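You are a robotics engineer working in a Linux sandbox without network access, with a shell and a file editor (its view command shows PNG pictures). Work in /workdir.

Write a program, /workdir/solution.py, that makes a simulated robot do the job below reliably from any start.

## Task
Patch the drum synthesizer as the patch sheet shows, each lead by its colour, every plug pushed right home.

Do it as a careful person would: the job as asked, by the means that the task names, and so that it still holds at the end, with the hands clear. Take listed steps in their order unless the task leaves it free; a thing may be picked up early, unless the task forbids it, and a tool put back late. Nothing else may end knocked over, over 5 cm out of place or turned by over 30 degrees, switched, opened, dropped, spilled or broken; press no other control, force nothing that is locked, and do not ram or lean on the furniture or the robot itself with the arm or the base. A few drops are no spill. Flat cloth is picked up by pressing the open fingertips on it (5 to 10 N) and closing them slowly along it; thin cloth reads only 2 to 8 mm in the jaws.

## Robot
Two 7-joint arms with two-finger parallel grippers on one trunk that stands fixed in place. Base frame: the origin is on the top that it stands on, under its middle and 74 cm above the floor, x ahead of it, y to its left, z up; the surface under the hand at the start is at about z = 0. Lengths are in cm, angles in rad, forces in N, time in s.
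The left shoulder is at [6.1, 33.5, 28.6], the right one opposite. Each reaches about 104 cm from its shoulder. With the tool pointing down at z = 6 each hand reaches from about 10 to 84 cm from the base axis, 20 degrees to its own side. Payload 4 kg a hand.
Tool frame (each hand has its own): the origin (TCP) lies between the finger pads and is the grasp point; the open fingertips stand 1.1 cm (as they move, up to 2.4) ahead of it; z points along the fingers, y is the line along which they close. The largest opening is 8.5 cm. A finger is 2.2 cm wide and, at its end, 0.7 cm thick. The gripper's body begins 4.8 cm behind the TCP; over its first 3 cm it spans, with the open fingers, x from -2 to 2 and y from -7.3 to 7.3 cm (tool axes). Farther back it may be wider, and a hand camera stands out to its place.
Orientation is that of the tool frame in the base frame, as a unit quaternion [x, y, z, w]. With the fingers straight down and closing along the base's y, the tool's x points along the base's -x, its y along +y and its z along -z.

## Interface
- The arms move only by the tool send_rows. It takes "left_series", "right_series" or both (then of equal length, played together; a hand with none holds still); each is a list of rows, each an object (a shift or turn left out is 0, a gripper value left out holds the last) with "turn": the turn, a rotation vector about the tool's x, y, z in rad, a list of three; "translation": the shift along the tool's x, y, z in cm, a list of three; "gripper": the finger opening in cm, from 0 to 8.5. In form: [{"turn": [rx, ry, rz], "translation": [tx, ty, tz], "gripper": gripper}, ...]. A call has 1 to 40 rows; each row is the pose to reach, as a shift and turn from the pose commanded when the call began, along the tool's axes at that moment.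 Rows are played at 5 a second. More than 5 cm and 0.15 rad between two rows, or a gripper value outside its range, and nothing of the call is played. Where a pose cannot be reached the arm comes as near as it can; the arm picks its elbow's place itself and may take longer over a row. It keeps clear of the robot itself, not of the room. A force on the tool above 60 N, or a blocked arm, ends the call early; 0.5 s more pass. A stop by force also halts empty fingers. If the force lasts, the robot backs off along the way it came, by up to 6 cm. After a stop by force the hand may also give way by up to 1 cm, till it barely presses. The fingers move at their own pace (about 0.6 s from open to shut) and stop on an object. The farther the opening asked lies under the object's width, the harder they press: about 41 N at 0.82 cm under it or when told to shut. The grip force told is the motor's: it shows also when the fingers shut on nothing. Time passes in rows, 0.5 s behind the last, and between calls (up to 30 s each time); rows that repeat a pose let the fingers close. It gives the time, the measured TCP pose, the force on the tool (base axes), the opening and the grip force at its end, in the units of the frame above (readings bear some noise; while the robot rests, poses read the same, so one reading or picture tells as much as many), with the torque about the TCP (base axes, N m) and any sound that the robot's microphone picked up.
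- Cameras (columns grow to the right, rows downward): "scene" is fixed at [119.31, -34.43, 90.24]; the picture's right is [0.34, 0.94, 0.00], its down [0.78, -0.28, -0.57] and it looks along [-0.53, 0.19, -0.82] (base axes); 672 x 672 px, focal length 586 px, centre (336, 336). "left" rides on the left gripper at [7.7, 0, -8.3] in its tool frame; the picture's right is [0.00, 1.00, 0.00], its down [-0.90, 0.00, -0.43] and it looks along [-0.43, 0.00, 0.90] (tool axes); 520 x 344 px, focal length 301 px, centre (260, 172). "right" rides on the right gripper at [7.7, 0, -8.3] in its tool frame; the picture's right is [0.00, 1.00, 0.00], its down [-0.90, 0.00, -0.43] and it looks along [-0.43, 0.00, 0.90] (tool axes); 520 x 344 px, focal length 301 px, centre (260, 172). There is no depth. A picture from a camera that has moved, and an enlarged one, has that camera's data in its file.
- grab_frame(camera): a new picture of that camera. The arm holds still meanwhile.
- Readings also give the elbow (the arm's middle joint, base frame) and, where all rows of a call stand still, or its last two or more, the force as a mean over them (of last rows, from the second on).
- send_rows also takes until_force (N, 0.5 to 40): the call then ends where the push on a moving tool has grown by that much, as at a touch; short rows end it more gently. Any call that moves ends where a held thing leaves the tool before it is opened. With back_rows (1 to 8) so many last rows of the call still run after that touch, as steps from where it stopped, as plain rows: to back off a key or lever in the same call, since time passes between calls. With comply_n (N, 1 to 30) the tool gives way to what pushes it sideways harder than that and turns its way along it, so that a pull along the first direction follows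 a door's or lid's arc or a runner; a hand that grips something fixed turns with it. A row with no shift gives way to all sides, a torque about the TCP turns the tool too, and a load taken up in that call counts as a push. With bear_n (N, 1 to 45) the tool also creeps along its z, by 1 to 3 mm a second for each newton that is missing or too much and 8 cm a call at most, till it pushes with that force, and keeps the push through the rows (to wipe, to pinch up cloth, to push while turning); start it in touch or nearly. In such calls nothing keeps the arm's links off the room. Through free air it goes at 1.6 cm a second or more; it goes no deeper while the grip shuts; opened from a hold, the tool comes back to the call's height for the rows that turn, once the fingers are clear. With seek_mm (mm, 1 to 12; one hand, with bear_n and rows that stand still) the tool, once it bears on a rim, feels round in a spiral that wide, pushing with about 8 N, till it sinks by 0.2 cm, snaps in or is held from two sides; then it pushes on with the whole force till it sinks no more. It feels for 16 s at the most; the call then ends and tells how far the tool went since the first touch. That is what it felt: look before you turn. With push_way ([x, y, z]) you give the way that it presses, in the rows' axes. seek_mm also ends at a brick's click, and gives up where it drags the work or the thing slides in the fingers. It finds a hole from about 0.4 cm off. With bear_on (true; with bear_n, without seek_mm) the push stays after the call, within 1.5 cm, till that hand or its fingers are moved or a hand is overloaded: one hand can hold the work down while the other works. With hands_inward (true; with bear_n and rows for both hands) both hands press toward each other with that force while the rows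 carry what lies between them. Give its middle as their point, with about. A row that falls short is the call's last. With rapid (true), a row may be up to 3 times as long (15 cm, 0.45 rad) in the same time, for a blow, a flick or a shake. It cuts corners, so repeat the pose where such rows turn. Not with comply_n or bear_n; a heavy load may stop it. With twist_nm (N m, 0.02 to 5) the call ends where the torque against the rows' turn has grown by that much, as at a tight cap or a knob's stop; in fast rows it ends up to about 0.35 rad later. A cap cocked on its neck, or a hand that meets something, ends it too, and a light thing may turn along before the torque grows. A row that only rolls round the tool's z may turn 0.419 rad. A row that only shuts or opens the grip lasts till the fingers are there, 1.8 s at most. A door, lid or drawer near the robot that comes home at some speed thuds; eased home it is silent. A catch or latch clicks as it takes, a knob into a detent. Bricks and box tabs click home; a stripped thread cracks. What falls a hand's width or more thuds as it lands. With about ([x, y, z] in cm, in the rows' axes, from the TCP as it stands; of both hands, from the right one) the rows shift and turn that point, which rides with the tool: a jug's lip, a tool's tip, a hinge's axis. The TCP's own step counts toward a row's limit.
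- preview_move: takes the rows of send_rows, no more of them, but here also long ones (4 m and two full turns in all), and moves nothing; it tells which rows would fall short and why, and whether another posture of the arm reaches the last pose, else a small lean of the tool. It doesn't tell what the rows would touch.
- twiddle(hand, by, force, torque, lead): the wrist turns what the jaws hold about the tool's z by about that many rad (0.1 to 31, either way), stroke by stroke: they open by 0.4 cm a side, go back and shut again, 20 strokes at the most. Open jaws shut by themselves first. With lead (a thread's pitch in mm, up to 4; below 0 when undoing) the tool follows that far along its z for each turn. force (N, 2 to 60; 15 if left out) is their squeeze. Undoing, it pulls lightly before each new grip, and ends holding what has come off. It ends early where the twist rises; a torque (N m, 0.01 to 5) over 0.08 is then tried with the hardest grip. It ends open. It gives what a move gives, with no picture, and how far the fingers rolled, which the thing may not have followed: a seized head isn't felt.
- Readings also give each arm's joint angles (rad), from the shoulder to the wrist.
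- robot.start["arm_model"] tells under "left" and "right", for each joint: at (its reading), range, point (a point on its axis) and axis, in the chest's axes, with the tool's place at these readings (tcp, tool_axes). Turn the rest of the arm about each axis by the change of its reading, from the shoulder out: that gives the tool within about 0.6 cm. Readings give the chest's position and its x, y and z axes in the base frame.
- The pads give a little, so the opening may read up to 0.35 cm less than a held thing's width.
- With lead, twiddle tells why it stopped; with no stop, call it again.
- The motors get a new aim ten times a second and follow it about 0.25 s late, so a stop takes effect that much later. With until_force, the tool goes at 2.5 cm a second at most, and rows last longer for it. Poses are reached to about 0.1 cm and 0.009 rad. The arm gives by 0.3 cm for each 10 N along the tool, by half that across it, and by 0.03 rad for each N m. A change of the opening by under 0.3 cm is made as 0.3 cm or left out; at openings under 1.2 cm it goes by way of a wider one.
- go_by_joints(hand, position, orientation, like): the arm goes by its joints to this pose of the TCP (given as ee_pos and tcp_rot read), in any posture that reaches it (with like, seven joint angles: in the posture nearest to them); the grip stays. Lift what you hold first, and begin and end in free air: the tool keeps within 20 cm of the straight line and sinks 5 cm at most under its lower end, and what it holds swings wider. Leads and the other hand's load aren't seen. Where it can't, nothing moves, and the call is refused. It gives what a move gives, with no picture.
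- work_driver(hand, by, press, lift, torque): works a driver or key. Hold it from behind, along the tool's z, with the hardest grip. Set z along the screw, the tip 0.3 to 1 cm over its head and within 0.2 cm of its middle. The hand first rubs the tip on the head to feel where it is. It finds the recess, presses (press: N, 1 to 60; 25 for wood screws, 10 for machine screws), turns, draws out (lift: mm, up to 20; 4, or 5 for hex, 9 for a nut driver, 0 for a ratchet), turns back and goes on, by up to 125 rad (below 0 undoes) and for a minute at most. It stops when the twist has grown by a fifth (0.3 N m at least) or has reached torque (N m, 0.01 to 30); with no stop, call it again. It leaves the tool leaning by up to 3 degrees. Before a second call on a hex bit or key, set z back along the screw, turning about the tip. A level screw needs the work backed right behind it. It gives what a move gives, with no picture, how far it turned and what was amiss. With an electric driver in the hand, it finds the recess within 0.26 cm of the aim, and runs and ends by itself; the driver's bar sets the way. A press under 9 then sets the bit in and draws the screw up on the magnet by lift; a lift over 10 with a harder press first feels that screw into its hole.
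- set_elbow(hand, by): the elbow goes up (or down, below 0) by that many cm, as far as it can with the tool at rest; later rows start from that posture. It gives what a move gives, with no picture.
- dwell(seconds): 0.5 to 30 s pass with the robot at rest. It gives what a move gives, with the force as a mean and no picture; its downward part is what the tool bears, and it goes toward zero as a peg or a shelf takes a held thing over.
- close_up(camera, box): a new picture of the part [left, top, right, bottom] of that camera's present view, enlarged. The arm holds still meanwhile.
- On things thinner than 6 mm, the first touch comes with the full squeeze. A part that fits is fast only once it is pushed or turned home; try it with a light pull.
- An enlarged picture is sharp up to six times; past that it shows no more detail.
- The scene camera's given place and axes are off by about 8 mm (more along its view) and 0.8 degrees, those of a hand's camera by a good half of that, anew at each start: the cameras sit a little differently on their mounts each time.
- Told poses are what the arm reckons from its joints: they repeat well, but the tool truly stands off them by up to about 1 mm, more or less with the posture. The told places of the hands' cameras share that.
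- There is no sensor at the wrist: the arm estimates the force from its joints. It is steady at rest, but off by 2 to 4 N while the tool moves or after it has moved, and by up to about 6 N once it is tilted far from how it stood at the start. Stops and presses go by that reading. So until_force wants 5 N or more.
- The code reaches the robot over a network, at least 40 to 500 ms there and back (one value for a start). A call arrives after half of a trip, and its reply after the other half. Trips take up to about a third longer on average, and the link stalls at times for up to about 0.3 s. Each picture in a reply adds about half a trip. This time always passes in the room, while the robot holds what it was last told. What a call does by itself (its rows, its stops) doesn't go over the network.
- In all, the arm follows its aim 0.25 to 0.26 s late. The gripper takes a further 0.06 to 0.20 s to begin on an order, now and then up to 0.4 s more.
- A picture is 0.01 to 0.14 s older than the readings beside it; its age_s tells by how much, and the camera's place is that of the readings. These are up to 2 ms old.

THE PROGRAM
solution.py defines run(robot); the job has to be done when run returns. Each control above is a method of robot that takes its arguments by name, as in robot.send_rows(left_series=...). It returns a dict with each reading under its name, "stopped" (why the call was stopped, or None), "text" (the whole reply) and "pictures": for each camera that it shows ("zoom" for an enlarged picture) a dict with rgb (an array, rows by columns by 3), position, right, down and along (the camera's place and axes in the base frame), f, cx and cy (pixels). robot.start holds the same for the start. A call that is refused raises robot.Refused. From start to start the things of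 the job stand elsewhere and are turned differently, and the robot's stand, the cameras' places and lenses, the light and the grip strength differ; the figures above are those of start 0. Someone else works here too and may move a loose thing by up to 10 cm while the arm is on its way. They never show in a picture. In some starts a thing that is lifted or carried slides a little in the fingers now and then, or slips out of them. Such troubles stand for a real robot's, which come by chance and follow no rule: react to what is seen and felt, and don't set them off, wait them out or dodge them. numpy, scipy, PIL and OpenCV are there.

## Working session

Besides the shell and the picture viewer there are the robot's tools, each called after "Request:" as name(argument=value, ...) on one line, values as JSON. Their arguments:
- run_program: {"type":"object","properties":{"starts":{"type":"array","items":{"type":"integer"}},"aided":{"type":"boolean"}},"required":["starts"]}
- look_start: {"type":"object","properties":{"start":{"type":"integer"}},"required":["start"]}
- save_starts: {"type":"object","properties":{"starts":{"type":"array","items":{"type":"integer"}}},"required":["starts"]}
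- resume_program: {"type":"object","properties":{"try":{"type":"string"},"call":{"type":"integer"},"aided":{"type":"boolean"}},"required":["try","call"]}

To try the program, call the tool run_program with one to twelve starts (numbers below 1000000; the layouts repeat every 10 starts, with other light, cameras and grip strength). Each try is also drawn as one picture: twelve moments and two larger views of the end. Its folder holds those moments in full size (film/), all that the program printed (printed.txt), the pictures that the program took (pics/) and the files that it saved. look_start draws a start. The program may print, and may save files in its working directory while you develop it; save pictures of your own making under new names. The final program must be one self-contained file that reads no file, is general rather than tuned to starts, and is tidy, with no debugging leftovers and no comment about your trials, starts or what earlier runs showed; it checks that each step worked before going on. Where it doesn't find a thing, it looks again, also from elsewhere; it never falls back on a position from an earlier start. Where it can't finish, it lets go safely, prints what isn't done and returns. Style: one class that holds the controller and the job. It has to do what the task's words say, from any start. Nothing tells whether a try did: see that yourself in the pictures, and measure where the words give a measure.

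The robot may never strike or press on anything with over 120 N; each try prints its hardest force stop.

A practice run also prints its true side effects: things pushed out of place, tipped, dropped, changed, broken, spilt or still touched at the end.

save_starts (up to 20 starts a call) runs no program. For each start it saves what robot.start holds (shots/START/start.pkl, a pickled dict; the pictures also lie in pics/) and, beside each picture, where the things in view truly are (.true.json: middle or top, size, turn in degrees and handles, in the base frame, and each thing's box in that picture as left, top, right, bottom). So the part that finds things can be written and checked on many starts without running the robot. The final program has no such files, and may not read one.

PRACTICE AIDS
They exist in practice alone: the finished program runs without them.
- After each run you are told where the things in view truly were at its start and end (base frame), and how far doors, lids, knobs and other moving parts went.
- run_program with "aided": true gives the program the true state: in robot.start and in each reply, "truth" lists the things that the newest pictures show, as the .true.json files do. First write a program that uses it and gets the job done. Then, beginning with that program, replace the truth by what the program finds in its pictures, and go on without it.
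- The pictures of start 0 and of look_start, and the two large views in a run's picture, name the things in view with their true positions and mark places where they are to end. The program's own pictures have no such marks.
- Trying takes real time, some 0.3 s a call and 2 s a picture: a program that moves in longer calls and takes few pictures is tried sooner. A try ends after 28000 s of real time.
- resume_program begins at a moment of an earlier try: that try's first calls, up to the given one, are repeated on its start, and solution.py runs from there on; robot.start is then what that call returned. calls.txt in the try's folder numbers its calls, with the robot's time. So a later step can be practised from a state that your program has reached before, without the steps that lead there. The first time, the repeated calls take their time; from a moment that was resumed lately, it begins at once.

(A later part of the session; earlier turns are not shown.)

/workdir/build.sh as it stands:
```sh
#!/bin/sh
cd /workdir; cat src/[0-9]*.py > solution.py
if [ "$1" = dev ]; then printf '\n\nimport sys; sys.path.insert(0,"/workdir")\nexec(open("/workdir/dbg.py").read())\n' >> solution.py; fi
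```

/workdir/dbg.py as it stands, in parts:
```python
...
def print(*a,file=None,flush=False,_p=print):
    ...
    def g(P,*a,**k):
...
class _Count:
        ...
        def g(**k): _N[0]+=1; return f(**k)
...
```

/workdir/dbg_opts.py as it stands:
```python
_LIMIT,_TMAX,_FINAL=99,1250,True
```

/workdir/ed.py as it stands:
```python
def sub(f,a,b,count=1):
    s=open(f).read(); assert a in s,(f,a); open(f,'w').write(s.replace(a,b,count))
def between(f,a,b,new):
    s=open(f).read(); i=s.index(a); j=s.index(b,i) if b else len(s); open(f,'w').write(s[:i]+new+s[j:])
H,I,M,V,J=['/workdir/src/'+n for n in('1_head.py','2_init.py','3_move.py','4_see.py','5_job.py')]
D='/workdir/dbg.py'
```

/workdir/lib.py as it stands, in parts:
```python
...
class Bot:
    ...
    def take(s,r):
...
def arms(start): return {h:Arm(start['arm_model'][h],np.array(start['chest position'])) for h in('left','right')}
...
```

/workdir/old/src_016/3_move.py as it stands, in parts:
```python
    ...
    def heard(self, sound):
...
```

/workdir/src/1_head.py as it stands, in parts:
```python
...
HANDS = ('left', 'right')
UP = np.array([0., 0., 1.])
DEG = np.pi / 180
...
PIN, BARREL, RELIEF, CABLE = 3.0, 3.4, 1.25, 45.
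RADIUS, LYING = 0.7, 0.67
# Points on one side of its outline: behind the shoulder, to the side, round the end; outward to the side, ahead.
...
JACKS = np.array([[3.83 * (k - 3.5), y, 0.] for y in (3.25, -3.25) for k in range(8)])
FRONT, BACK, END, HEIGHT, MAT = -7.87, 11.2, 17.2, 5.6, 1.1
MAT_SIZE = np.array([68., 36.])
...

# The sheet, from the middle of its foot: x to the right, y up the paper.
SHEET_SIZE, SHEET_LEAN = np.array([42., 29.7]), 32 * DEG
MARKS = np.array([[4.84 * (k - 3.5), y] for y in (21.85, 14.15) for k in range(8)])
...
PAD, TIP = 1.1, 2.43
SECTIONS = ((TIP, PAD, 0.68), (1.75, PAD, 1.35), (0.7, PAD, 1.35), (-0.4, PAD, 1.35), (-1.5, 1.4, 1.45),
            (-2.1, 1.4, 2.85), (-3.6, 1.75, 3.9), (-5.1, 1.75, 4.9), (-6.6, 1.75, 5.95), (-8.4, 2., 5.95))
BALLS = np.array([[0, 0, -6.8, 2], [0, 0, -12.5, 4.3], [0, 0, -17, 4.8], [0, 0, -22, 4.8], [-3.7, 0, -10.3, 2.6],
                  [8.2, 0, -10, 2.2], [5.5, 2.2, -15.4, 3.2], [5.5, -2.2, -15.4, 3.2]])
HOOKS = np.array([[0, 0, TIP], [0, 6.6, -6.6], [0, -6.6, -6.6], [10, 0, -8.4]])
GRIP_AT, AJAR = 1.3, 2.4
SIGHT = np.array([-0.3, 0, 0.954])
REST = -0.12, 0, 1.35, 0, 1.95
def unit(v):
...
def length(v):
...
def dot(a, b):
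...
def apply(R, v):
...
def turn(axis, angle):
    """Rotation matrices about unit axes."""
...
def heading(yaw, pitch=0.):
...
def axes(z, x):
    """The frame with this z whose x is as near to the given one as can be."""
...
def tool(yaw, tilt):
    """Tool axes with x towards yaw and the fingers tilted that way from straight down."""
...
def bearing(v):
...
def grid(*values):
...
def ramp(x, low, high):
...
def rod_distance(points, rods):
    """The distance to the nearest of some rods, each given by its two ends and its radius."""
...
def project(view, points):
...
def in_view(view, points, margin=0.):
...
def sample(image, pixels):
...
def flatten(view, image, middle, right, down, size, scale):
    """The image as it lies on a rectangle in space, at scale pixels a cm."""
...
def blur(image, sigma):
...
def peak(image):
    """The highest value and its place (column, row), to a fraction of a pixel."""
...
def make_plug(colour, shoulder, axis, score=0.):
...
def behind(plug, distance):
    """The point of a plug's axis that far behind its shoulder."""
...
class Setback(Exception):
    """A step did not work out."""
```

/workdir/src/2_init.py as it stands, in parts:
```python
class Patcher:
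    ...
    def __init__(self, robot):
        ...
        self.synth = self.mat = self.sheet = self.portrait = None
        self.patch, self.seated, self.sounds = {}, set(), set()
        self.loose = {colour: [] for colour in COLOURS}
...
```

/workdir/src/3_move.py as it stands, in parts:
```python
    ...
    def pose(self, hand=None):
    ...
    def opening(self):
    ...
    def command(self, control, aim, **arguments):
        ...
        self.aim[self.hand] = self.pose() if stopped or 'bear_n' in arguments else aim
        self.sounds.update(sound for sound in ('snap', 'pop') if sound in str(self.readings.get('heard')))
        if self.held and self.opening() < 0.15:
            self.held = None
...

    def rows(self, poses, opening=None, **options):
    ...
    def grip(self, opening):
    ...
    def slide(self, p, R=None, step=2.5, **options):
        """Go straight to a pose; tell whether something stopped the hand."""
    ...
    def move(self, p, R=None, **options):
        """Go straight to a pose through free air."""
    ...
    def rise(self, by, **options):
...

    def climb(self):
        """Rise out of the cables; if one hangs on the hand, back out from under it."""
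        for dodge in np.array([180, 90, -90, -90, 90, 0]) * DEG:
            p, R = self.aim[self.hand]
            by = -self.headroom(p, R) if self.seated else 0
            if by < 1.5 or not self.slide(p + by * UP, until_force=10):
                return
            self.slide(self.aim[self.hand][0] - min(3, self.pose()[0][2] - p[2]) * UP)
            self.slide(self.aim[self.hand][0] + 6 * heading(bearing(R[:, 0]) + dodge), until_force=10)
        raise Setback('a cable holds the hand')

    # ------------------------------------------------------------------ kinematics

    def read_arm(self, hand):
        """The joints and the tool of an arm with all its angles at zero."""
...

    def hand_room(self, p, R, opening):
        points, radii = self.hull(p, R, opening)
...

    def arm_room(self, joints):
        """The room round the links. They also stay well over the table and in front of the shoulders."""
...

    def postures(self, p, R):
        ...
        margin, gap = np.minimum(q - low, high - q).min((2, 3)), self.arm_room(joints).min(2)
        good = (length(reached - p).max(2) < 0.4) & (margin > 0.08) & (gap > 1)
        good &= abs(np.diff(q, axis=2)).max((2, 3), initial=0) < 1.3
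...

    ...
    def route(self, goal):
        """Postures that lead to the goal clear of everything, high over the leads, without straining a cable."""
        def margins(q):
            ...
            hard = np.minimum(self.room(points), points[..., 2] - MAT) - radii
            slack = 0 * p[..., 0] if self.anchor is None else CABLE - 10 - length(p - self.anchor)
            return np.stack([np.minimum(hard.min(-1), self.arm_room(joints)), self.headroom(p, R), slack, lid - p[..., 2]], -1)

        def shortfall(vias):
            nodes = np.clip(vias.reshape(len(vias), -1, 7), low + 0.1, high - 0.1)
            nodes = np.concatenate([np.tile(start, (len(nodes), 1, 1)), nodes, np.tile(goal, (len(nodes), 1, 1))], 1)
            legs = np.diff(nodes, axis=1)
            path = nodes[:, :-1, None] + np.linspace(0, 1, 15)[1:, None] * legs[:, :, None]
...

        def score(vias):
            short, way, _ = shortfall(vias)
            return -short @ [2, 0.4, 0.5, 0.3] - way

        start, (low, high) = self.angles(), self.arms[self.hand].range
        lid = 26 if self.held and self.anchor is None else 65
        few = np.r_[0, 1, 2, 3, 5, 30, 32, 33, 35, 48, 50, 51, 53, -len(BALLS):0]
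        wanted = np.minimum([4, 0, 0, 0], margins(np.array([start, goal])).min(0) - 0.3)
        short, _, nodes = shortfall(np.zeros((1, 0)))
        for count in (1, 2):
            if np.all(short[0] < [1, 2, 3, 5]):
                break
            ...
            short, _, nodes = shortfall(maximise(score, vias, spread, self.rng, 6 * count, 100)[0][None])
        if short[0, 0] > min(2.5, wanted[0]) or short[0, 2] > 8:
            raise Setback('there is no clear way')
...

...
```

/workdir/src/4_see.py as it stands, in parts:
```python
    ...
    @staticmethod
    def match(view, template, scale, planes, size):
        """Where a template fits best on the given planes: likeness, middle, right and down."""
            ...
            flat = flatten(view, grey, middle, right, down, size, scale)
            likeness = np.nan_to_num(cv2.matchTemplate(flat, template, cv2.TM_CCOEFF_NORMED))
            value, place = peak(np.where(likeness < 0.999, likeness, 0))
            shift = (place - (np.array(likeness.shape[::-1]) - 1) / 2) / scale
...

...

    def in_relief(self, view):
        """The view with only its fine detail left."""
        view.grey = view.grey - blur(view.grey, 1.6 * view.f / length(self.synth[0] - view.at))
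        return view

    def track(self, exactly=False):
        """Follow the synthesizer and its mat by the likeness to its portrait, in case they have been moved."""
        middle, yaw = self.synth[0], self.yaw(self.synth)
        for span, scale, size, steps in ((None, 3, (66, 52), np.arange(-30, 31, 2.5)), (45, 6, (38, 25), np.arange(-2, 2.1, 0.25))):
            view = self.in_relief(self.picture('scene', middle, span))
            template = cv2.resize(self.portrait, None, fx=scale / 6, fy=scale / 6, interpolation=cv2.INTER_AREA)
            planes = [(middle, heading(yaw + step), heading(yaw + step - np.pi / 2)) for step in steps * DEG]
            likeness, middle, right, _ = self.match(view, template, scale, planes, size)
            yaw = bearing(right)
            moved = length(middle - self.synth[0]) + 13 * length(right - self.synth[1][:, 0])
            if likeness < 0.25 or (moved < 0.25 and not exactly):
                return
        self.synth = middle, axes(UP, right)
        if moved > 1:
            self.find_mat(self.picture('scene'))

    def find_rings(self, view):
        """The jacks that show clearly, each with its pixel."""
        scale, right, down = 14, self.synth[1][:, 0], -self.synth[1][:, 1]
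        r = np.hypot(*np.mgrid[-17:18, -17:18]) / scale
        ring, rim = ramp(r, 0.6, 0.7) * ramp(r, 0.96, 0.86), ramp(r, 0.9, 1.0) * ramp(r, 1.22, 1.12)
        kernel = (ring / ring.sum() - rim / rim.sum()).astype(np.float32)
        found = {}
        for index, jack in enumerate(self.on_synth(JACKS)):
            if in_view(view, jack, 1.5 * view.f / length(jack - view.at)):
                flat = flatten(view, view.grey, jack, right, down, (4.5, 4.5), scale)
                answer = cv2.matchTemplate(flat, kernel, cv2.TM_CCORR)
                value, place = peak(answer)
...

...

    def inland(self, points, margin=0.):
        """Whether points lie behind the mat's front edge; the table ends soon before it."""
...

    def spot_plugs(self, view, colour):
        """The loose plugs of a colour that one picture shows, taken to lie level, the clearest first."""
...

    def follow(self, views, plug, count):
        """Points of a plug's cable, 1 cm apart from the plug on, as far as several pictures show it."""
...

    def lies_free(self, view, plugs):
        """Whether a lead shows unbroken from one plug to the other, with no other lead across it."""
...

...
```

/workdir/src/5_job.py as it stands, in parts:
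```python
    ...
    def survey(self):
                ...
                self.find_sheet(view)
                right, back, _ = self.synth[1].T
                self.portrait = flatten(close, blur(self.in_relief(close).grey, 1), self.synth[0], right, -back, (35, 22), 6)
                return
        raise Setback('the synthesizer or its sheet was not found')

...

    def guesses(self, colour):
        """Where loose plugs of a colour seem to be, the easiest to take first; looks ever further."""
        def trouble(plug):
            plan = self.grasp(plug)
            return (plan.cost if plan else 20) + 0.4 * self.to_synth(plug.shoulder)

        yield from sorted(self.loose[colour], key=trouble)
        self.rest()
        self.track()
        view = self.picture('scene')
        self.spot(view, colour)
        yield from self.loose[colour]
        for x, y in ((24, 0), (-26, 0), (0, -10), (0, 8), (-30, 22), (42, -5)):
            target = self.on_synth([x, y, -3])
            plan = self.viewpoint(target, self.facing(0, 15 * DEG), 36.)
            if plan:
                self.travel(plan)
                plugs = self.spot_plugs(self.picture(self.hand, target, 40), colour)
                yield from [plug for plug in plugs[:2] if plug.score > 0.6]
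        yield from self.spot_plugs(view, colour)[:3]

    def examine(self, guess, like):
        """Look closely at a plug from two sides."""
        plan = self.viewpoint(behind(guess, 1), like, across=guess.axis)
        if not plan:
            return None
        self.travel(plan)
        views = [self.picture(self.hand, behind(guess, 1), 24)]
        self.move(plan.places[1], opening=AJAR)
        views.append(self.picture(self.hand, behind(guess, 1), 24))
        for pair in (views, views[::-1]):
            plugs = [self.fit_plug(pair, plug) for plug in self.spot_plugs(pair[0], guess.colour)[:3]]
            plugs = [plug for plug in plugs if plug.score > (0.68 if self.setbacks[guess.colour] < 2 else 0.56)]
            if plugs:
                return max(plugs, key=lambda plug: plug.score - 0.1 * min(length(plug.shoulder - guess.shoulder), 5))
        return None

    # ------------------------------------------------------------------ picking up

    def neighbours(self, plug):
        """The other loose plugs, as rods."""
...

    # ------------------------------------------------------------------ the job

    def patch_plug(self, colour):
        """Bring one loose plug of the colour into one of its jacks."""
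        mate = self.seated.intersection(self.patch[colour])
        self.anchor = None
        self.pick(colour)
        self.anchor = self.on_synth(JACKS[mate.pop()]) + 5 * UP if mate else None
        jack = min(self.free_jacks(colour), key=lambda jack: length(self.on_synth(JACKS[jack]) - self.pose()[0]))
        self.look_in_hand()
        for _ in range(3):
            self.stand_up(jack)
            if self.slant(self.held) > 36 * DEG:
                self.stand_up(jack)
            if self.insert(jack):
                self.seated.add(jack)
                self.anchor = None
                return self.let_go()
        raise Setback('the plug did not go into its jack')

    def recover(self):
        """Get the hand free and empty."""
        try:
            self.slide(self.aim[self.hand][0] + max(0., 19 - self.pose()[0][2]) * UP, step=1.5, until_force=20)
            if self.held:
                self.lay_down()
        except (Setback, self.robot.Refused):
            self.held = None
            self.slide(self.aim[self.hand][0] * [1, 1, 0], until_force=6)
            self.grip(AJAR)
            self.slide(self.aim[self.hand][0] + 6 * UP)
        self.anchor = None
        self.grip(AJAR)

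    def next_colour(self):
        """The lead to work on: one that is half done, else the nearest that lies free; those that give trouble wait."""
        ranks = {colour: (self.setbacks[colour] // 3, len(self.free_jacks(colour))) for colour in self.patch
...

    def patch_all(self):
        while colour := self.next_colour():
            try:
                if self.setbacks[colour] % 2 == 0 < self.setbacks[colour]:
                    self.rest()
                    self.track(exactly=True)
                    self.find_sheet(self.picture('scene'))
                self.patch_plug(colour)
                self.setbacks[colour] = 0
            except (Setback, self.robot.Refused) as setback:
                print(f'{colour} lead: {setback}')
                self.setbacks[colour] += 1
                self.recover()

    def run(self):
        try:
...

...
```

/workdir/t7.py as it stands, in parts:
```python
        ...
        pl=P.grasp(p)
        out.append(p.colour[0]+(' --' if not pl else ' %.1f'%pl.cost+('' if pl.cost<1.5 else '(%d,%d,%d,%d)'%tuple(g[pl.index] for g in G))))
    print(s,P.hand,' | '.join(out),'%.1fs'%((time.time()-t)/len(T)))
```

```bash
cd /workdir && cp -r src old/src_019 && python3 - <<'E'
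from ed import *
# ---------------------------------------------------------------- head / init
sub(H,"GRIP_AT, AJAR = 1.3, 2.4\n","GRIP_AT, AJAR = 1.5, 2.4\nDODGES = np.array([[0, 0.9, 0], [0, -0.7, 0], [0.8, 0, 0], [-0.8, 0, 0], [0, 0.4, 1.4], [0, 0.4, -1.4], [0, 0, 0]])\n")
sub(H,"\n# The sheet, from","CORNERS = np.array([(x, y, 0.4) for x in (-END, END) for y in (FRONT - 0.4, BACK)])\n\n# The sheet, from")
sub(I,"self.patch, self.seated, self.sounds = {}, set(), set()","self.patch, self.seated, self.snapped = {}, set(), 0")
# ---------------------------------------------------------------- move
sub(M,"""        self.sounds.update(sound for sound in ('snap', 'pop') if sound in str(self.readings.get('heard')))
        if self.held and self.opening() < 0.15:""","""        heard = str(self.readings.get('heard'))
        self.snapped += heard.count('snap') - heard.count('pop')
        if self.held and self.opening() < 0.1:""")
between(M,"    def climb(self):","    # ------------------------------------------------------------------ kinematics",'''    def climb(self):
        """Rise out of the cables; if one hangs on the hand, tip the hand till it slides off."""
        start, turned = self.aim[self.hand]
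        for spin in DODGES:
            by = -self.headroom(*self.aim[self.hand]) if self.seated else 0
            if by < 1.5 or not self.slide(self.aim[self.hand][0] + by * UP, until_force=10):
                return
            R = turned @ turn(unit(spin), length(spin))
            low = np.array([*start[:2], max(self.pose()[0][2] - 5, start[2])])
            self.slide(low, turned, until_force=12)
            self.slide(low + 14 * (R - turned)[:, 2] * [1, 1, 0], R, until_force=12)
        raise Setback('a cable holds the hand')

''')
between(M,"    def hand_room(self","    def arm_room(self",'''    def hand_room(self, p, R, opening, skip=0):
        """The room round the gripper, but for the first points of its hull; no corner may poke in between them."""
        points, radii = self.hull(p, R, opening)
        spikes = self.on_synth(np.vstack([CORNERS, JACKS[list(self.seated)] + (BARREL + RELIEF) * UP]))
        x, y, z = np.moveaxis((spikes - p[:, None]) @ R, -1, 0)
        along, wide, thick = np.array(SECTIONS[::-1]).T
        spread = np.interp(z, (-8.4, -2), (0.1, 0.5)) * np.reshape(opening, (-1, 1))
        poke = np.max([abs(x) - np.interp(z, along, wide), abs(y) - np.interp(z, along, thick) - spread, z - TIP], 0)
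        return np.minimum((self.room(points[:, skip:]) - radii[skip:]).min(1), poke.min(1) - 0.2)

''')
sub(M,'''        """Postures that lead to the goal clear of everything, high over the leads, without straining a cable."""''',
'''        """Postures that lead to the goal clear of everything; a held lead is not strained or led off the table."""''')
between(M,"            slack = 0 * p[..., 0]","        def shortfall(vias)",'''            slack = 0 * p[..., 0]
            if self.held:
                slack = 26 - p[..., 2] if self.anchor is None else CABLE - 10 - length(p - self.anchor)
                slack = np.minimum(slack, 2 * (self.inland(p) - 4))
            return np.stack([np.minimum(hard.min(-1), self.arm_room(joints)), self.headroom(p, R), slack], -1)

''')
sub(M,"-short @ [2, 0.4, 0.5, 0.3] - way","-short @ [2, 0.3, 0.5] - way")
sub(M,"        lid = 26 if self.held and self.anchor is None else 65\n","")
sub(M,"np.minimum([4, 0, 0, 0], margins","np.minimum([4, 0, 0], margins")
sub(M,"short[0] < [1, 2, 3, 5]","short[0] < [1, 2, 3]")
sub(M,"short[0, 2] > 8","short[0, 2] > 10")
sub(M,"            slack = 0 * p[..., 0]\n","            slack = 65 - p[..., 2]\n")
sub(M,"good = (length(reached - p).max(2) < 0.4) & (margin > 0.08) & (gap > 1)","good = (length(reached - p).max(2) < 0.4) & (margin > 0.08) & (gap > 1) & (q[..., 3].min(2) > 0.3)")
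# ---------------------------------------------------------------- see
sub(V,"def match(view, template, scale, planes, size):","def match(view, template, scale, planes, size, method=cv2.TM_CCOEFF_NORMED):")
sub(V,"""template, cv2.TM_CCOEFF_NORMED))
            value, place = peak(np.where(likeness < 0.999, likeness, 0))""","""template, method))
            value, place = peak(np.where(abs(likeness - 1) > 1e-3, likeness, 0))""")
between(V,"    def in_relief(self","    def find_rings(self",'''    def in_relief(self, view):
        """The view with only its fine detail left, all of it equally strong."""
        scale = view.f / length(self.synth[0] - view.at)
        view.grey = np.tanh((blur(view.grey, 0.15 * scale) - blur(view.grey, scale)) / 0.15)
        return view

    def portray(self, view):
        """Keep a picture of the synthesizer, with less weight on what repeats from jack to jack."""
        right, back, _ = self.synth[1].T
        flat, pitch = flatten(view, self.in_relief(view).grey, self.synth[0], right, -back, (36, 23), 6), 23
        flat = flat - 0.3 * (np.roll(flat, pitch, 1) + np.roll(flat, -pitch, 1))
        self.portrait = flat - flat.mean()

    def track(self, exactly=False):
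        """Follow the synthesizer and its mat by the likeness to its portrait; tell whether they have been moved."""
        middle, yaw = self.synth[0], self.yaw(self.synth)
        for span, scale, size, steps in ((None, 3, (66, 53), np.arange(-30, 31, 2.5)),
                                         (45, 6, (39, 26), np.arange(-2, 2.1, 0.25))):
            view = self.in_relief(self.picture('scene', middle, span))
            template = cv2.resize(self.portrait, None, fx=scale / 6, fy=scale / 6, interpolation=cv2.INTER_AREA)
            planes = [(middle, heading(yaw + step), heading(yaw + step - np.pi / 2)) for step in steps * DEG]
            likeness, middle, right, _ = self.match(view, template / np.sum(template ** 2), scale, planes, size, cv2.TM_CCORR)
            yaw = bearing(right)
            moved = length(middle - self.synth[0]) + 13 * length(right - self.synth[1][:, 0])
            if likeness < 0.2 or (moved < 0.25 and not exactly):
                return False
        self.synth = middle, axes(UP, right)
        if moved > 1:
            self.find_mat(self.picture('scene'))
        return moved > 0.4

''')
between(V,"    def inland(self","    def spot_plugs(self",'''    def inland(self, points):
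        """How far points lie behind the mat's front edge; the table ends soon before it."""
        return (points - self.mat[0]) @ self.mat[1][:, 1] + MAT_SIZE[1] / 2

''')
between(V,"    def follow(self","    def lies_free(self",'''    def ridge(self, view, colour, points):
        """How clearly, from 0 to 1, a cable of the colour shows at each of these points."""
        if (colour, 'ridge') not in view.tints:
            tint, scale = self.tint(view, colour), view.f / length(points[0] - view.at)
            view.tints[colour, 'ridge'] = np.tanh(np.maximum(blur(tint, 0.15 * scale) - blur(tint, scale), 0) / 0.4)
        return sample(view.tints[colour, 'ridge'], project(view, points[:, None]))[:, 0] * in_view(view, points)

    def follow(self, views, plug):
        """Points of a plug's cable, 1 cm apart from the plug on, as far as all the pictures show it."""
        paths, ways, scores = behind(plug, BARREL + RELIEF)[None, None], -plug.axis[None], np.zeros(1)
        best = 0., paths[0]
        for _ in range(14):
            parent = np.arange(4000) % len(paths)
            bend = self.rng.normal(0, 0.25, (len(parent), 3))
            ways = unit(ways[parent] + bend)
            points = paths[parent, -1] + ways
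            seen = np.min([self.ridge(view, plug.colour, points) for view in views], 0)
            height = points[:, 2] - self.support(points) - THIN
            scores = scores[parent] + seen - 0.25 - 0.4 * length(bend) ** 2 - np.maximum(-height, 0.02 * height)
            order = np.argsort(-scores)
            keep = order[np.sort(np.unique(np.round(points[order] / 0.15), axis=0, return_index=True)[1])[:200]]
            paths, ways, scores = np.hstack([paths[parent[keep]], points[keep, None]]), ways[keep], scores[keep]
            best = max(best, (scores[0], paths[0]), key=lambda pair: pair[0])
        return best[1]

    def overhang(self, view, colour):
        """Where a cable of the colour runs off the front of the mat, if it does."""
        line = self.mat[0] * [1, 1, 0] + np.column_stack(grid(np.arange(-45, 25, 0.2), -MAT_SIZE[1] / 2 - 2, 0.5)) @ self.mat[1].T
        seen = self.ridge(view, colour, line) * self.may_hold_plug(view, line, colour)
        return line[seen.argmax()] if seen.max() > 0.45 else None

    def stands_in(self, view, colour, jack):
        """How much it looks as if a plug of the colour stood in a jack, home or not."""
        shoulder = self.on_synth(JACKS[jack]) + np.arange(-0.2, 2.6, 0.1)[:, None] * UP
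        axis = np.broadcast_to(-UP, shoulder.shape)
        return np.max(self.plug_score(view, colour, shoulder, axis) / 2
                      + self.edge_score(view, colour, shoulder, axis, (0.06, 0.12, 0.2)))

''')
sub(H,"RADIUS, LYING = 0.7, 0.67","RADIUS, LYING, THIN = 0.7, 0.67, 0.22")
# ---------------------------------------------------------------- job
sub(J,'''                right, back, _ = self.synth[1].T
                self.portrait = flatten(close, blur(self.in_relief(close).grey, 1), self.synth[0], right, -back, (35, 22), 6)
''','''                self.portray(close)
''')
between(J,"    def guesses(self","    # ------------------------------------------------------------------ the job",'''    def guesses(self, colour):
        """Where loose plugs of a colour seem to be, the easiest to take first; looks ever further."""
        def trouble(plug):
            plan = self.grasp(plug)
            return (plan.cost if plan else 9) + 0.1 * self.to_synth(plug.shoulder)

        yield from sorted(self.loose[colour], key=trouble)
        for _ in range(2):
            self.rest()
            self.track()
            view = self.picture('scene')
            self.spot(view, colour)
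            yield from self.loose[colour]
            crossing = self.overhang(self.picture('scene', self.on_synth([0, -20, -HEIGHT]), 70), colour)
            if crossing is None:
                break
            self.rake_in(crossing, colour)
        for x, y in ((24, 0), (-26, 0), (0, -10), (0, 8), (-30, 22), (42, -5)):
            target = self.on_synth([x, y, -3])
            plan = self.viewpoint(target, self.facing(0, 15 * DEG), 36.)
            if plan:
                self.travel(plan)
                plugs = self.spot_plugs(self.picture(self.hand, target, 40), colour)
                yield from [plug for plug in plugs[:2] if plug.score > (0.75 if colour == 'white' else 0.6)]
        yield from self.spot_plugs(view, colour)[:3]

    def examine(self, guess):
        """Look closely at a plug from two sides; at its cable too, if its barrel seems hard to take."""
        plan = self.grasp(guess)
        target = behind(guess, 1 if plan and plan.cost < EASY else 5)
        outward = tool(bearing(target - self.arms[self.hand].shoulder), 30 * DEG)
        plan = self.viewpoint(target, plan.R if plan else outward, across=guess.axis)
        if not plan:
            return None
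        self.travel(plan)
        views = [self.picture(self.hand, target, 24)]
        self.move(plan.places[1], opening=AJAR)
        views.append(self.picture(self.hand, target, 24))
        for pair in (views, views[::-1]):
            plugs = [self.fit_plug(pair, plug) for plug in self.spot_plugs(pair[0], guess.colour)[:3]]
            plugs = [plug for plug in plugs if plug.score > (0.77 if self.setbacks[guess.colour] < 3 else 0.7)]
            if plugs:
                plug = max(plugs, key=lambda plug: plug.score - 0.1 * min(length(plug.shoulder - guess.shoulder), 5))
                plug.cable = self.follow(views, plug)
                return plug
        return None

    # ------------------------------------------------------------------ picking up

    def neighbours(self, plug):
        """The other loose plugs, as rods."""
        others = [other for colour, plugs in self.loose.items()
                  for other in (self.apart(plugs, [plug]) if colour == plug.colour else plugs)]
        return [(behind(other, -PIN), behind(other, BARREL), RADIUS) for other in others]

    def approach(self, plug, cost, p, R, opening, floor, spare):
        """Choose among grasps; one whose fingers have to stay more than spare higher to clear the floor is no good."""
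        points, radii = self.hull(p, R, opening)
        lift = np.maximum(floor - 0.02 - (points[..., 2] - radii).min(1), 0)
        p, points, left = p + lift[:, None] * UP, points + lift[:, None, None] * UP, np.flatnonzero(lift < spare)
        cost = np.where(lift < spare, cost + (lift / 0.3) ** 2, np.inf)
        cost += self.setbacks[plug.colour] * self.rng.random(len(p))
        gap = self.hand_room(p[left], R[left], opening[left])
        crowd = rod_distance(points[left, :12], self.neighbours(plug)).min(1)
        cost[left] += np.where(gap < 0.25, np.inf, 0.6 * ramp(gap, 1, 0.25) + 3 * ramp(crowd, 0.3, -0.3))
        plan = self.choose(cost, R, p + np.maximum(-self.headroom(p, R), 6)[:, None] * UP, p, p + 11 * UP)
        if plan:
            plan.opening, plan.lift = opening[plan.index], lift[plan.index]
        return plan

    def grasp(self, plug):
        """Plan to take a plug by its barrel, with the fingers tilted towards its tip."""
        tilt, skew, roll = grid(np.array([0, 12, 18, 24, 30, 37, 44, 51, 57]) * DEG, np.arange(-30, 31, 7.5) * DEG,
                                np.array([-60, -35, -16, -8, 0, 8, 16, 35, 60]) * DEG)
        yaw, pitch = bearing(plug.axis) + skew, np.arcsin(plug.axis[2])
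        R = turn(heading(yaw, pitch), roll) @ tool(yaw, tilt + pitch)
        pinch = np.array([-PAD, 0, TIP]) + np.minimum(LYING / np.maximum(np.sin(tilt), 0.1), 1.7)[:, None] * [1, 0, 0]
        pinch[tilt == 0] = PAD, 0, TIP - LYING
        depth = (pinch[:, 0] + PAD) * np.sin(tilt) + (TIP - pinch[:, 2]) * np.cos(tilt)
        half = np.where(tilt > 0, 0.6, PAD)[:, None]
        p = behind(plug, GRIP_AT + half - 0.7 * skew[:, None] ** 2) + half * heading(yaw, pitch) - apply(R, pinch)
        cost = (0.3 * ((tilt - 31 * DEG) / (15 * DEG)) ** 2 + (skew / (30 * DEG)) ** 2 + (roll / (25 * DEG)) ** 2
                + ((LYING - depth) / 0.3) ** 2)
        floor = min(self.support(behind(plug, 1.6)), behind(plug, 1.6)[2] - 0.4)
        plan = self.approach(plug, cost, p, R, AJAR + 2.6 * abs(np.tan(skew)), floor, depth - 0.2)
        if plan:
            axis = np.array([np.cos(tilt[plan.index]), 0, np.sin(tilt[plan.index])])
            plan.held = make_plug(plug.colour, pinch[plan.index] - plan.lift * plan.R[2] * [1, 0, 1] + GRIP_AT * axis, axis)
        return plan

    def nip(self, plug):
        """Plan to take a plug by its cable, which the fingers may meet much more askew."""
        k, back, skew, tilt = grid([k for k in (3, 4, 6, 8, 11) if k < len(plug.cable) - 1], (0, 1),
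                                   np.arange(-70, 71, 10) * DEG, np.array([8, 20, 30, 40, 50, 60]) * DEG)
        if not len(k):
            return None
        at, way = plug.cable[k], plug.cable[k - 1] - plug.cable[k + 1]
        R = tool(bearing(way) + skew + np.pi * back, tilt)
        floor = np.minimum(self.support(at), at[:, 2] - THIN)
        depth = np.minimum(at[:, 2] - floor, 0.9)
        pinch = np.array([-PAD, 0, TIP]) + (depth / (np.sin(tilt) + np.cos(tilt)))[:, None] * [1, 0, -1]
        askew = np.arcsin(abs(dot(unit(way), R[:, :, 1])[:, 0]))
        cost = 0.15 * k + 3 * back + (askew / (45 * DEG)) ** 3 + ((tilt - 30 * DEG) / (40 * DEG)) ** 2
        plan = self.approach(plug, cost, at - apply(R, pinch), R, AJAR + 1.4 * np.tan(askew), floor, 0.1)
        if plan:
            i = plan.index
            axis = np.array([np.cos(tilt[i]), 0, np.sin(tilt[i])]) * (1 - 2 * back[i])
            plan.held = make_plug(plug.colour, pinch[i] + (k[i] + BARREL + RELIEF) * axis, axis)
        return plan

    def find_loose(self, colour):
        """A loose plug of the colour, and a plan to take it: by its barrel if that is easy, else by its cable."""
        found = []
        for guess in self.guesses(colour):
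            if self.apart([guess], found):
                plug = self.examine(guess)
                self.loose[colour] = self.apart(self.loose[colour], [guess, plug or guess]) + [plug] * bool(plug)
                plan = plug and self.grasp(plug)
                if plug and not (plan and plan.cost < EASY + self.setbacks[colour] % 2):
                    plan = self.nip(plug) or plan
                if plan:
                    return plug, plan
                found += self.apart([plug] * bool(plug), found)
            if len(found) == len(self.free_jacks(colour)):
                raise Setback('its plug lies where it cannot be taken')
        raise Setback('no plug was found within reach')

    def pick(self, colour):
        """Take a plug by its barrel; one that lies badly is first laid down better."""
        for _ in range(3):
            plug, plan = self.find_loose(colour)
            (_, low, high), by_cable = plan.places, self.grip_place(plan.held) > BARREL
            self.travel(plan)
            self.move(low + 6 * UP, until_force=10)
            self.grip(plan.opening)
            view = self.picture(self.hand)
            if not by_cable and self.plug_score(view, colour, plug.shoulder[None], plug.axis[None], (0.2, 0.3))[0] < 0.3:
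                raise Setback('the plug has moved')
            self.move(low + 2.5 * UP, until_force=12)
            stopped = self.slide(low - (0.45 if by_cable else 0.15) * UP, step=0.4, until_force=7)
            if stopped and self.pose()[0][2] > low[2] + 0.5:
                raise Setback('something is under the fingers')
            self.held = self.close_on_cable(plan) if by_cable else self.close_on_barrel(plan)
            self.loose[colour] = self.apart(self.loose[colour], [plug])
            self.move(high, until_force=15 if by_cable else None)
            if not by_cable:
                return
            self.lay_down()
        raise Setback('its plug lies where it cannot be taken')

    def close_on_cable(self, plan):
        self.grip(0)
        if not 0.1 < self.opening() < 1.6:
            self.grip(plan.opening)
            raise Setback('the fingers did not close on the cable')
        return plan.held

    def close_on_barrel(self, plan):
        """Shut the fingers, which turns the plug in line with them; take it anew till it is held at the right place."""
        for chances in (2, 1, 0):
            self.grip(0)
            if not 0.25 < self.opening() < 1.6:
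                break
            held = self.fit_held(plan.held, 0.4 + 0.5 * (plan.opening - AJAR) + (not self.on_barrel()))
            error = (held.shoulder - plan.held.shoulder) @ plan.held.axis
            if self.on_barrel() and (-0.75 < error < 0.5 or not chances):
                return held
            self.grip(AJAR + 0.3)
            target = self.aim[self.hand][0] + error * plan.R @ plan.held.axis
            self.slide(target + 0.25 * UP, step=0.5, until_force=10)
            self.slide(target, step=0.5, until_force=7)
        self.grip(plan.opening)
        raise Setback('the fingers did not close on the barrel')

    def on_barrel(self):
        return 1.1 < self.opening() < 1.6

    def look_in_hand(self):
        """Measure the held plug, and make sure that it is held well enough to be plugged in."""
        self.held = self.fit_held(self.held)
        if not (self.on_barrel() and self.slant(self.held) > -0.1 and 0.4 < self.grip_place(self.held) < 2.5):
            raise Setback('the plug has to be taken anew')

    # ------------------------------------------------------------------ laying down

    def landings(self):
        """Places beside the synthesizer and directions for the held plug, each with the trouble of taking it there."""
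        x, y, yaw, tilt = grid((-54, -50, -46, -42, 12, 17, 22), (-10, -4, 2, 8), np.arange(0, 360, 24) * DEG,
                               np.array([30, 48]) * DEG)
        place = self.mat[0] + np.column_stack([x, y, 0 * x]) @ self.mat[1].T
        place[:, 2] = self.support(place)
        R = tool(yaw, tilt)
        p = place + UP - TIP * R[:, :, 2]
        gap = self.hand_room(p, R, AJAR)
        leads = [(tip, tip + 4 * (rear - tip), radius) for tip, rear, radius in self.neighbours(self.held)]
        cost = (0.12 * length(place - self.pose()[0]) + 2 * ramp(rod_distance(place, leads), 5, 1)
                + np.where(gap < 0.5, np.inf, 1.5 * ramp(gap, 4, 0.5)) + self.setbacks[self.held.colour] * self.rng.random(len(p)))
        if self.anchor is not None:
            cost += np.where(length(place - self.anchor) > CABLE - 8, np.inf, 1 - np.cos(yaw - bearing(place - self.anchor)))
        best = np.argsort(cost)[:240]
        chains = np.stack([p[best] + 11 * UP, p[best] + 2 * heading(yaw[best])], 1)
        return place[best], yaw[best], cost[best] + self.postures(chains, R[best, None])[0]

    def lay_down(self):
        """Put the held plug down where it can be taken well."""
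        place, yaw, cost = self.landings()
        k, droop = grid(np.arange(len(cost)), (0, 0.3, 0.6))
        slant = self.slant(self.held)
        R = tool(yaw[k] + np.pi * (slant < 0), np.clip(np.copysign(np.pi / 2 - droop, slant) - slant, -0.5, 0.95))
        p = place[k] - (self.grip_place(self.held) - GRIP_AT) * heading(yaw[k]) - TIP * R[:, :, 2]
        points, radii = self.hull(p, R, AJAR)
        p[:, 2] += np.maximum(place[k, 2], self.support(p)) + 0.3 - (points[..., 2] - radii).min(1)
        spin = 3 - (self.pose()[1] * R).sum((1, 2))
        cost = np.where(self.hand_room(p, R, AJAR) < 1, np.inf, cost[k] + droop + 0.3 * spin)
        plan = self.choose(cost, R, p + 14 * UP + 3 * heading(yaw[k]), p)
        self.travel(plan)
        self.slide(plan.places[1], until_force=7)
        k = k[plan.index]
        self.loose[self.held.colour].append(make_plug(self.held.colour, place[k] + heading(yaw[k]) * GRIP_AT + LYING * UP,
                                                      heading(yaw[k])))
        self.let_go()

    def let_go(self):
        self.held = None
        self.grip(AJAR)
        self.rise(6, step=1.5)

    def rake_in(self, crossing, colour):
        """Draw a cable that hangs off the table's front back onto it, with the shut fingers."""
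        x, y, yaw, tilt = grid((-37, -31, -26, 26, 31, 37, 43), (-4, 2, 8, 14), np.arange(0, 360, 30) * DEG,
                               np.array([-15, 0, 15, 30]) * DEG)
        R, crossing = tool(yaw, tilt), self.from_synth(crossing)
        points, radii = self.hull(np.zeros((len(R), 3)), R, 0.)
        lift = (0.25 - HEIGHT - (points[..., 2] - radii).min(1))[:, None] * UP - TIP * R[:, :, 2] * [1, 1, 0]
        start, corner, end = (self.on_synth(np.column_stack([along, across + 0 * x, 0 * x])) + lift for along, across in
                              ((crossing[0] - 8 * np.sign(x), crossing[1] + 4), (x, crossing[1] + 4), (x, y)))
        jack = min(self.patch[colour], key=lambda jack: jack not in self.seated)
        drawn = length(end - self.on_synth(JACKS[jack])) + y - crossing[1]
        gap = np.min([self.hand_room(p, R, 0.) for p in (start, (start + corner) / 2, corner, end)], 0)
        cost = np.where(gap < 1, np.inf, 0.2 * abs(drawn - 60) + 2 * (x < 0) + ramp(gap, 6, 1))
        plan = self.choose(cost, R, start + 20 * UP, start, corner, end, end + 12 * UP)
        self.travel(plan)
        self.grip(0)
        any(self.slide(p, until_force=10) for p in plan.places[1:4])
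        self.rise(12, opening=AJAR)

    # ------------------------------------------------------------------ plugging in

    def stand_up(self, jack):
        """Swing the plug in the fingers till it points nearly along them, its tail on the synthesizer's edge."""
        self.track()
        place = self.grip_place(self.held)
        pinch, tail, edge = behind(self.held, place), min(3., BARREL + RELIEF - 0.3 - place), -PAD - 0.2
        slant = np.arcsin(min((pinch[0] - edge) / tail, 0.85))
        last, slant = pinch[2] - tail * np.cos(slant), min(0.85 * slant, self.slant(self.held))
        axis = np.array([np.sin(slant), 0, np.cos(slant)])
        expected = make_plug(self.held.colour, pinch + place * axis, axis)
        x, tilt = grid(np.arange(-14, 14.1, 1.), np.arange(17, 36, 3) * DEG)
        R, corner = self.facing(0 * x, tilt), self.on_synth(np.column_stack([x, 0 * x + FRONT, 0 * x]))
        first, end = corner - R @ [edge, 0, TIP + 0.7], corner - R @ [edge, 0, last]
        gap = self.hand_room(end + 0.8 * R[:, :, 0], R, self.opening())
        cost = 3 * tilt + 0.05 * abs(x - JACKS[jack, 0]) + 0.02 * length(corner - self.pose()[0]) + 0.3 * ramp(abs(x), 10, 14)
        cost += 0.5 * ramp(rod_distance(corner, [(a, a + UP, 0) for a in self.on_synth(JACKS[list(self.seated)])]), 6, 4.5)
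        cost[(gap < 0.7) | ((end + R @ behind(expected, -PIN))[:, 2] < self.mat[0][2] + 0.45)] = np.inf
        plan = self.choose(cost, R, first + self.synth[1] @ [0, -4, 12], first, end)
        self.travel(plan)
        _, first, end = plan.places
        self.move(first + 4 * UP, until_force=12)
        self.move(first, until_force=12)
        stopped = self.slide(end, step=0.35, until_force=30)
        for _ in range(2):
            lag = end - self.pose()[0]
            if not stopped and length(lag) > 0.35:
                stopped = self.slide(self.aim[self.hand][0] + 0.7 * lag, step=0.35, until_force=15)
        self.held = expected
        self.slide(end + plan.R @ [0.8, 0, -0.5], step=0.5)
        self.move(first + self.synth[1] @ [0, -2, 13])
        self.look_in_hand()

    def upright(self, jack, held):
        """Plan to bring a plug so held straight down into a jack, and to rise from there over the cables."""
        yaw, others = np.arange(0, 360, 15) * DEG, self.seated - {jack}
        R = tool(yaw, -self.slant(held))
        home = self.on_synth(JACKS[jack]) - R @ held.shoulder
        self.seated, seated = others, self.seated
        gap = self.hand_room(home, R, AJAR, skip=6)
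        self.seated = seated
        cables = [(at + 4 * UP, at + 14 * UP, 0) for at in self.on_synth(JACKS[list(others)])]
        crowd = ramp(rod_distance(self.hull(home, R, AJAR)[0][:, -len(BALLS):], cables) - BALLS[:, 3], 4, -2).mean(1)
        winding = (1 - np.cos(yaw - bearing(self.pose()[1][:, 0]))) * (0.2 if self.anchor is None else 0.5)
        cost = np.where(gap < 0, np.inf, 0.7 * ramp(gap, 0.7, 0) + 2 * crowd + winding)
        cost += 0.5 * self.setbacks[held.colour] * self.rng.random(len(R))
        return self.choose(cost, R, home + 13 * UP, home, home + 22 * UP) or self.choose(cost, R, home + 13 * UP, home)

    def tip_height(self):
        p, R = self.pose()
        return (p + R @ behind(self.held, -PIN))[2] - self.synth[0][2]

    def bear_down(self, force, **options):
        self.rows([self.aim[self.hand]] * 3, bear_n=force, push_way=(-self.aim[self.hand][1][2]).tolist(), **options)

    def insert(self, jack):
        """Bring the held plug into its jack; if it doesn't go home, draw it back."""
        plan = self.upright(jack, self.held)
        if not plan:
            return False
        self.travel(plan)
        self.move(plan.places[1] + (PIN + 2.5) * UP, until_force=10)
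        if self.track():
            self.move(plan.places[0])
            return self.insert(jack)
        self.look_in_hand()
        R = tool(bearing(plan.R[:, 0]), -self.slant(self.held))
        home, before = self.on_synth(JACKS[jack]) - R @ self.held.shoulder, self.snapped
        self.slide(home + (PIN + 1.1) * UP, R, step=1, until_force=10)
        self.slide(home + (PIN - 1.5) * UP, step=0.25, until_force=6)
        if self.tip_height() > -0.7:
            self.bear_down(15, seek_mm=7)
        if self.tip_height() < -0.7:
            self.push_home(jack, before)
        if self.snapped <= before and self.slide(plan.places[0], step=1, until_force=16) and self.tip_height() < 0:
            self.push_home(jack, before)
            return True
        if self.snapped <= before:
            self.look_in_hand()
        return self.snapped > before

    def push_home(self, jack, before):
        """Push the plug till it snaps; if the grip won't do for that, take it anew by its neck where it stands."""
        for force in (32, 45):
            if self.snapped <= before:
                self.bear_down(force)
        if self.snapped > before:
            return
        self.held, (p, R) = self.fit_held(self.held, 1.), self.pose()
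        if self.tip_height() < -1 and length((p + R @ self.held.shoulder - self.on_synth(JACKS[jack]))[:2]) < 0.9:
            shift = NECK - self.grip_place(self.held)
            self.grip(AJAR)
            self.slide(self.aim[self.hand][0] + shift * UP, step=0.5)
            self.held.shoulder = self.held.shoulder + shift * self.held.axis
            self.grip(0)
            self.bear_down(45)
            self.rows([self.aim[self.hand]])

    def press(self, jack, colour):
        """Push on the neck of a plug that stands in a jack, in case it isn't home."""
        axis = heading(0, 65 * DEG)
        plan = self.upright(jack, make_plug(colour, [-0.3, 0, TIP] + (NECK + 0.4) * axis, axis))
        self.travel(plan)
        self.move(plan.places[1], until_force=12)
        self.grip(0)
        if self.opening() < 0.1:
            self.seated.discard(jack)
        else:
            self.bear_down(45)
        self.let_go()

''')
sub(H,"GRIP_AT, AJAR = 1.5, 2.4\n","GRIP_AT, NECK, AJAR, EASY = 1.5, 3.9, 2.4, 2.6\n")
between(J,"    def patch_plug(self","    def recover(self",'''    def patch_plug(self, colour):
        """Bring one loose plug of the colour into one of its jacks."""
        mate = self.seated.intersection(self.patch[colour])
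        self.anchor = self.on_synth(JACKS[mate.pop()]) + 5 * UP if mate else None
        self.pick(colour)
        jack = min(self.free_jacks(colour), key=lambda jack: length(self.on_synth(JACKS[jack]) - self.pose()[0]))
        self.look_in_hand()
        for _ in range(3):
            self.stand_up(jack)
            if self.slant(self.held) > 36 * DEG:
                self.stand_up(jack)
            if self.insert(jack):
                self.seated.add(jack)
                self.snapped = min(self.snapped, len(self.seated))
                return self.let_go()
        raise Setback('the plug did not go into its jack')

    def take_stock(self):
        """Look afresh at everything. If fewer plugs have snapped in than were plugged, find those that are out."""
        self.rest()
        self.track(exactly=True)
        self.find_sheet(self.picture('scene'))
        view = self.picture('scene', self.synth[0], 36)
        looks = sorted((self.stands_in(view, colour, jack), jack, colour) for colour in self.patch for jack in self.patch[colour])
        for likeness, jack, colour in looks:
            if likeness > 0.8:
                self.seated.add(jack)
            elif likeness < 0.6 and self.snapped < len(self.seated):
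                self.seated.discard(jack)
        for _, jack, colour in looks:
            if jack in self.seated and self.snapped < len(self.seated):
                self.attempt(self.press, jack, colour)

''')
between(J,"    def recover(self","    def next_colour(self",'''    def attempt(self, step, *arguments):
        """Do a step; after a setback, get the hand free and empty. Tell whether it worked."""
        try:
            step(*arguments)
            return True
        except (Setback, self.robot.Refused) as setback:
            print(f'{step.__name__.replace("_", " ")} {arguments}: {setback}')
        try:
            self.slide(self.aim[self.hand][0] + max(0., 19 - self.pose()[0][2]) * UP, step=1.5, until_force=15)
            if self.held:
                self.lay_down()
        except (Setback, self.robot.Refused):
            self.held = None
            self.slide(self.aim[self.hand][0] * [1, 1, 0], until_force=6)
            self.grip(AJAR)
            self.slide(self.aim[self.hand][0] + 6 * UP)
        self.grip(AJAR)
        return False

''')
between(J,"    def patch_all(self","    def run(self",'''    def patch_all(self):
        for _ in range(60):
            if self.snapped < len(self.seated):
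                self.attempt(self.take_stock)
                self.snapped = len(self.seated)
            colour = self.next_colour()
            if not colour:
                return
            self.setbacks[colour] = 0 if self.attempt(self.patch_plug, colour) else self.setbacks[colour] + 1
            if self.setbacks[colour] % 2 == 0 < self.setbacks[colour]:
                self.attempt(self.take_stock)

''')
E
./build.sh && python3 -c "import solution" && sed -i 's/^G=grid.*/G=grid(np.array([0,12,18,24,30,37,44,51,57]),np.arange(-30,31,7.5),np.array([-60,-35,-16,-8,0,8,16,35,60]))/; s/(%d,%d,%d,%d)/(%d,%d,%d)/' t7.py && python3 t7.py
```

```text
0 right b 0.7 | b 0.7 | o 0.3 | o 0.3 | r 0.3 | r 0.3 | w 0.4 | w 0.4 | y 3.1(18,0,-16) | y 0.6 0.0s
1 left b 2.1(51,15,0) | b 3.0(57,30,0) | g 1.6(37,7,0) | o 2.0(44,-30,0) | o 3.7(51,-30,-8) | r -- | r -- | w -- | w -- | y 4.5(57,-22,-8) | y 1.2 0.1s
2 right b 0.7 | b 0.7 | o 0.4 | o 0.3 | r 1.2 | r 0.3 | w 0.4 | w 1.0 | y 1.4 | y 0.6 0.0s
3 right b 0.7 | b 0.7 | o 0.4 | o 0.5 | r 1.0 | r 0.4 | w 0.4 | w 0.5 | y 1.5(18,22,0) | y 0.6 0.0s
4 right b 0.6 | b 0.6 | o -- | o -- | r 2.7(37,15,-8) | r 0.5 | w -- | w -- | y 1.0 | y 0.5 0.1s
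5 right b 0.7 | b 0.7 | o 0.4 | o 0.5 | r 1.2 | r 0.6 | w 0.3 | w 0.4 | y 0.6 | y 0.6 0.0s
6 right b 0.7 | b 0.7 | o 0.6 | o 1.3 | r 1.0 | r 0.3 | w 0.4 | w 0.4 | y 3.3(12,0,-16) | y 0.6 0.0s
7 right b 0.7 | b 0.7 | o 0.9 | o 1.2 | r -- | r 0.9 | w 0.5 | w 1.1 | y 0.6 | y 0.6 0.0s
8 right b 0.7 | b 0.7 | o 0.3 | o 0.3 | r 0.9 | r 0.3 | w 0.5 | w 0.8 | y -- | y 0.6 0.0s
9 left b 2.2(51,22,0) | b 3.3(57,30,0) | g 1.6(44,15,0) | o -- | o -- | r -- | r -- | w -- | w -- | y 2.1(30,-15,0) | y 1.2 0.1s
```

```bash
cd /workdir && cat > t20.py <<'E'
from dev import *
from t7 import world,setq
class Done(Exception): pass
def stop(plan): raise Done(plan)
for s in (1,9,4,7,8,0,6):
    P,T=world(s); out=[]
    for p in sorted(T,key=lambda p:(p.colour,P.to_synth(p.shoulder))):
        for h in HANDS: setq(P,h,np.array([0,*REST,1.57]))
        P.held=None; pl=P.grasp(p)
        if pl and pl.cost<EASY: continue
        p.cable=behind(p,BARREL+RELIEF+np.arange(13.)[:,None]); p.cable[:,2]=P.support(p.cable)+np.interp(np.arange(13),(0,5),(0.67,0.22))
        t=time.time(); pl=P.nip(p); d='%s%s'%(p.colour[0],P.from_synth(p.shoulder)[:2].round())
        if not pl: out.append(d+' NONE'); continue
        f=pl.R[:,0]; d+=' c%.1f t%.0f k%.0f d%.0f'%(pl.cost,np.arcsin(f[2])/DEG,((bearing(f)-bearing(p.axis))/DEG+180)%360-180,P.grip_place(pl.held))
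        setq(P,P.hand,pl.q); P.held=pl.held; P.loose[p.colour]=P.apart(P.loose[p.colour],[p]); P.travel=stop
        try: P.lay_down()
        except Done as e:
            l=e.args[0]
            if l:
                a=heading(bearing(l.R[:,0])+np.pi*(P.slant(P.held)<0)); sh=l.places[1]+TIP*l.R[:,2]+P.grip_place(P.held)*a; sh[2]=P.support(sh)+LYING
                q=make_plug(p.colour,sh,a); g=P.grasp(q)
                d+=' -> %s@%.0f t%.0f c%.1f regrasp %s'%(P.from_synth(sh)[:2].round(),(bearing(a)-P.yaw(P.synth))/DEG%360,np.arcsin(l.R[2,0])/DEG,l.cost,g and '%.1f'%g.cost)
            else: d+=' -> NOLAY'
        P.loose[p.colour].append(p); out.append(d+' %.1fs'%(time.time()-t))
    print(s,'\n  '.join(out))
E
python3 t20.py
```

```text
1 b[ 45. -11.] c1.7 t60 k20 d7 -> [38.  1.]@324 t54 c3.6 regrasp 0.3 0.3s
  o[-39.   1.] c2.2 t50 k-40 d7 -> [-40.   8.]@180 t50 c2.1 regrasp 0.5 0.3s
  r[-22.   6.] c4.2 t30 k-60 d10 -> [-40. -10.]@180 t30 c5.1 regrasp 0.5 0.3s
  r[-27.   6.] c4.2 t40 k-60 d8 -> [-40.   8.]@180 t40 c4.0 regrasp 0.5 0.4s
  w[-37.  16.] c6.0 t60 k-130 d7 -> NOLAY 0.6s
  w[-41.  17.] c8.2 t60 k-110 d7 -> NOLAY 0.7s
  y[ 20. -11.] c3.3 t60 k-30 d7 -> [27.  0.]@252 t54 c3.9 regrasp 0.6 0.2s
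9 b[ 46. -11.] c1.7 t60 k20 d7 -> [39.  0.]@324 t54 c4.6 regrasp 0.4 0.2s
  o[-23.   9.] c4.5 t40 k-60 d7 -> [-40.   7.]@180 t40 c5.3 regrasp 0.7 0.3s
  o[-27.   9.] c4.6 t40 k-140 d7 -> NOLAY 0.4s
  r[-23.  -3.] c8.4 t20 k-130 d7 -> NOLAY 0.5s
  r[-27.  -3.] c3.8 t40 k-60 d7 -> [-32.   1.]@180 t23 c4.3 regrasp 0.3 0.3s
  w[-35.  -7.] c5.1 t50 k-70 d7 -> [-36.   2.]@156 t33 c3.4 regrasp 0.5 0.6s
  w[-39.  -7.] c6.8 t60 k-120 d7 -> NOLAY 0.6s
4 o[-32.   7.] c4.3 t60 k-50 d12 -> [-40.   7.]@202 t43 c5.3 regrasp 0.8 0.4s
  o[-36.   6.] c5.1 t40 k-70 d7 -> [-40.   1.]@202 t40 c2.6 regrasp 0.6 0.5s
  r[-21.   7.] c0.9 t20 k0 d7 -> NOLAY 0.2s
  w[-24.  -3.] c5.1 t40 k-60 d15 -> [-32.   7.]@226 t23 c4.1 regrasp 1.4 0.4s
  w[-28.  -5.] c5.9 t50 k-60 d7 -> [-36.  -5.]@226 t50 c2.3 regrasp 0.6 0.4s
7 r[-18.   7.] c0.8 t20 k10 d7 -> [-27.   6.]@274 t20 c3.9 regrasp 2.4 0.2s
8 y[ 20. -10.] c5.2 t60 k-60 d7 -> [ 32. -11.]@226 t54 c3.2 regrasp 0.6 0.2s
0 y[ 20. -12.] c3.4 t60 k-30 d7 -> [ 32. -12.]@225 t54 c3.5 regrasp 0.6 0.2s
6 y[ 20. -11.] c3.4 t60 k-40 d7 -> [ 31. -12.]@224 t54 c3.1 regrasp 0.6 0.2s
```

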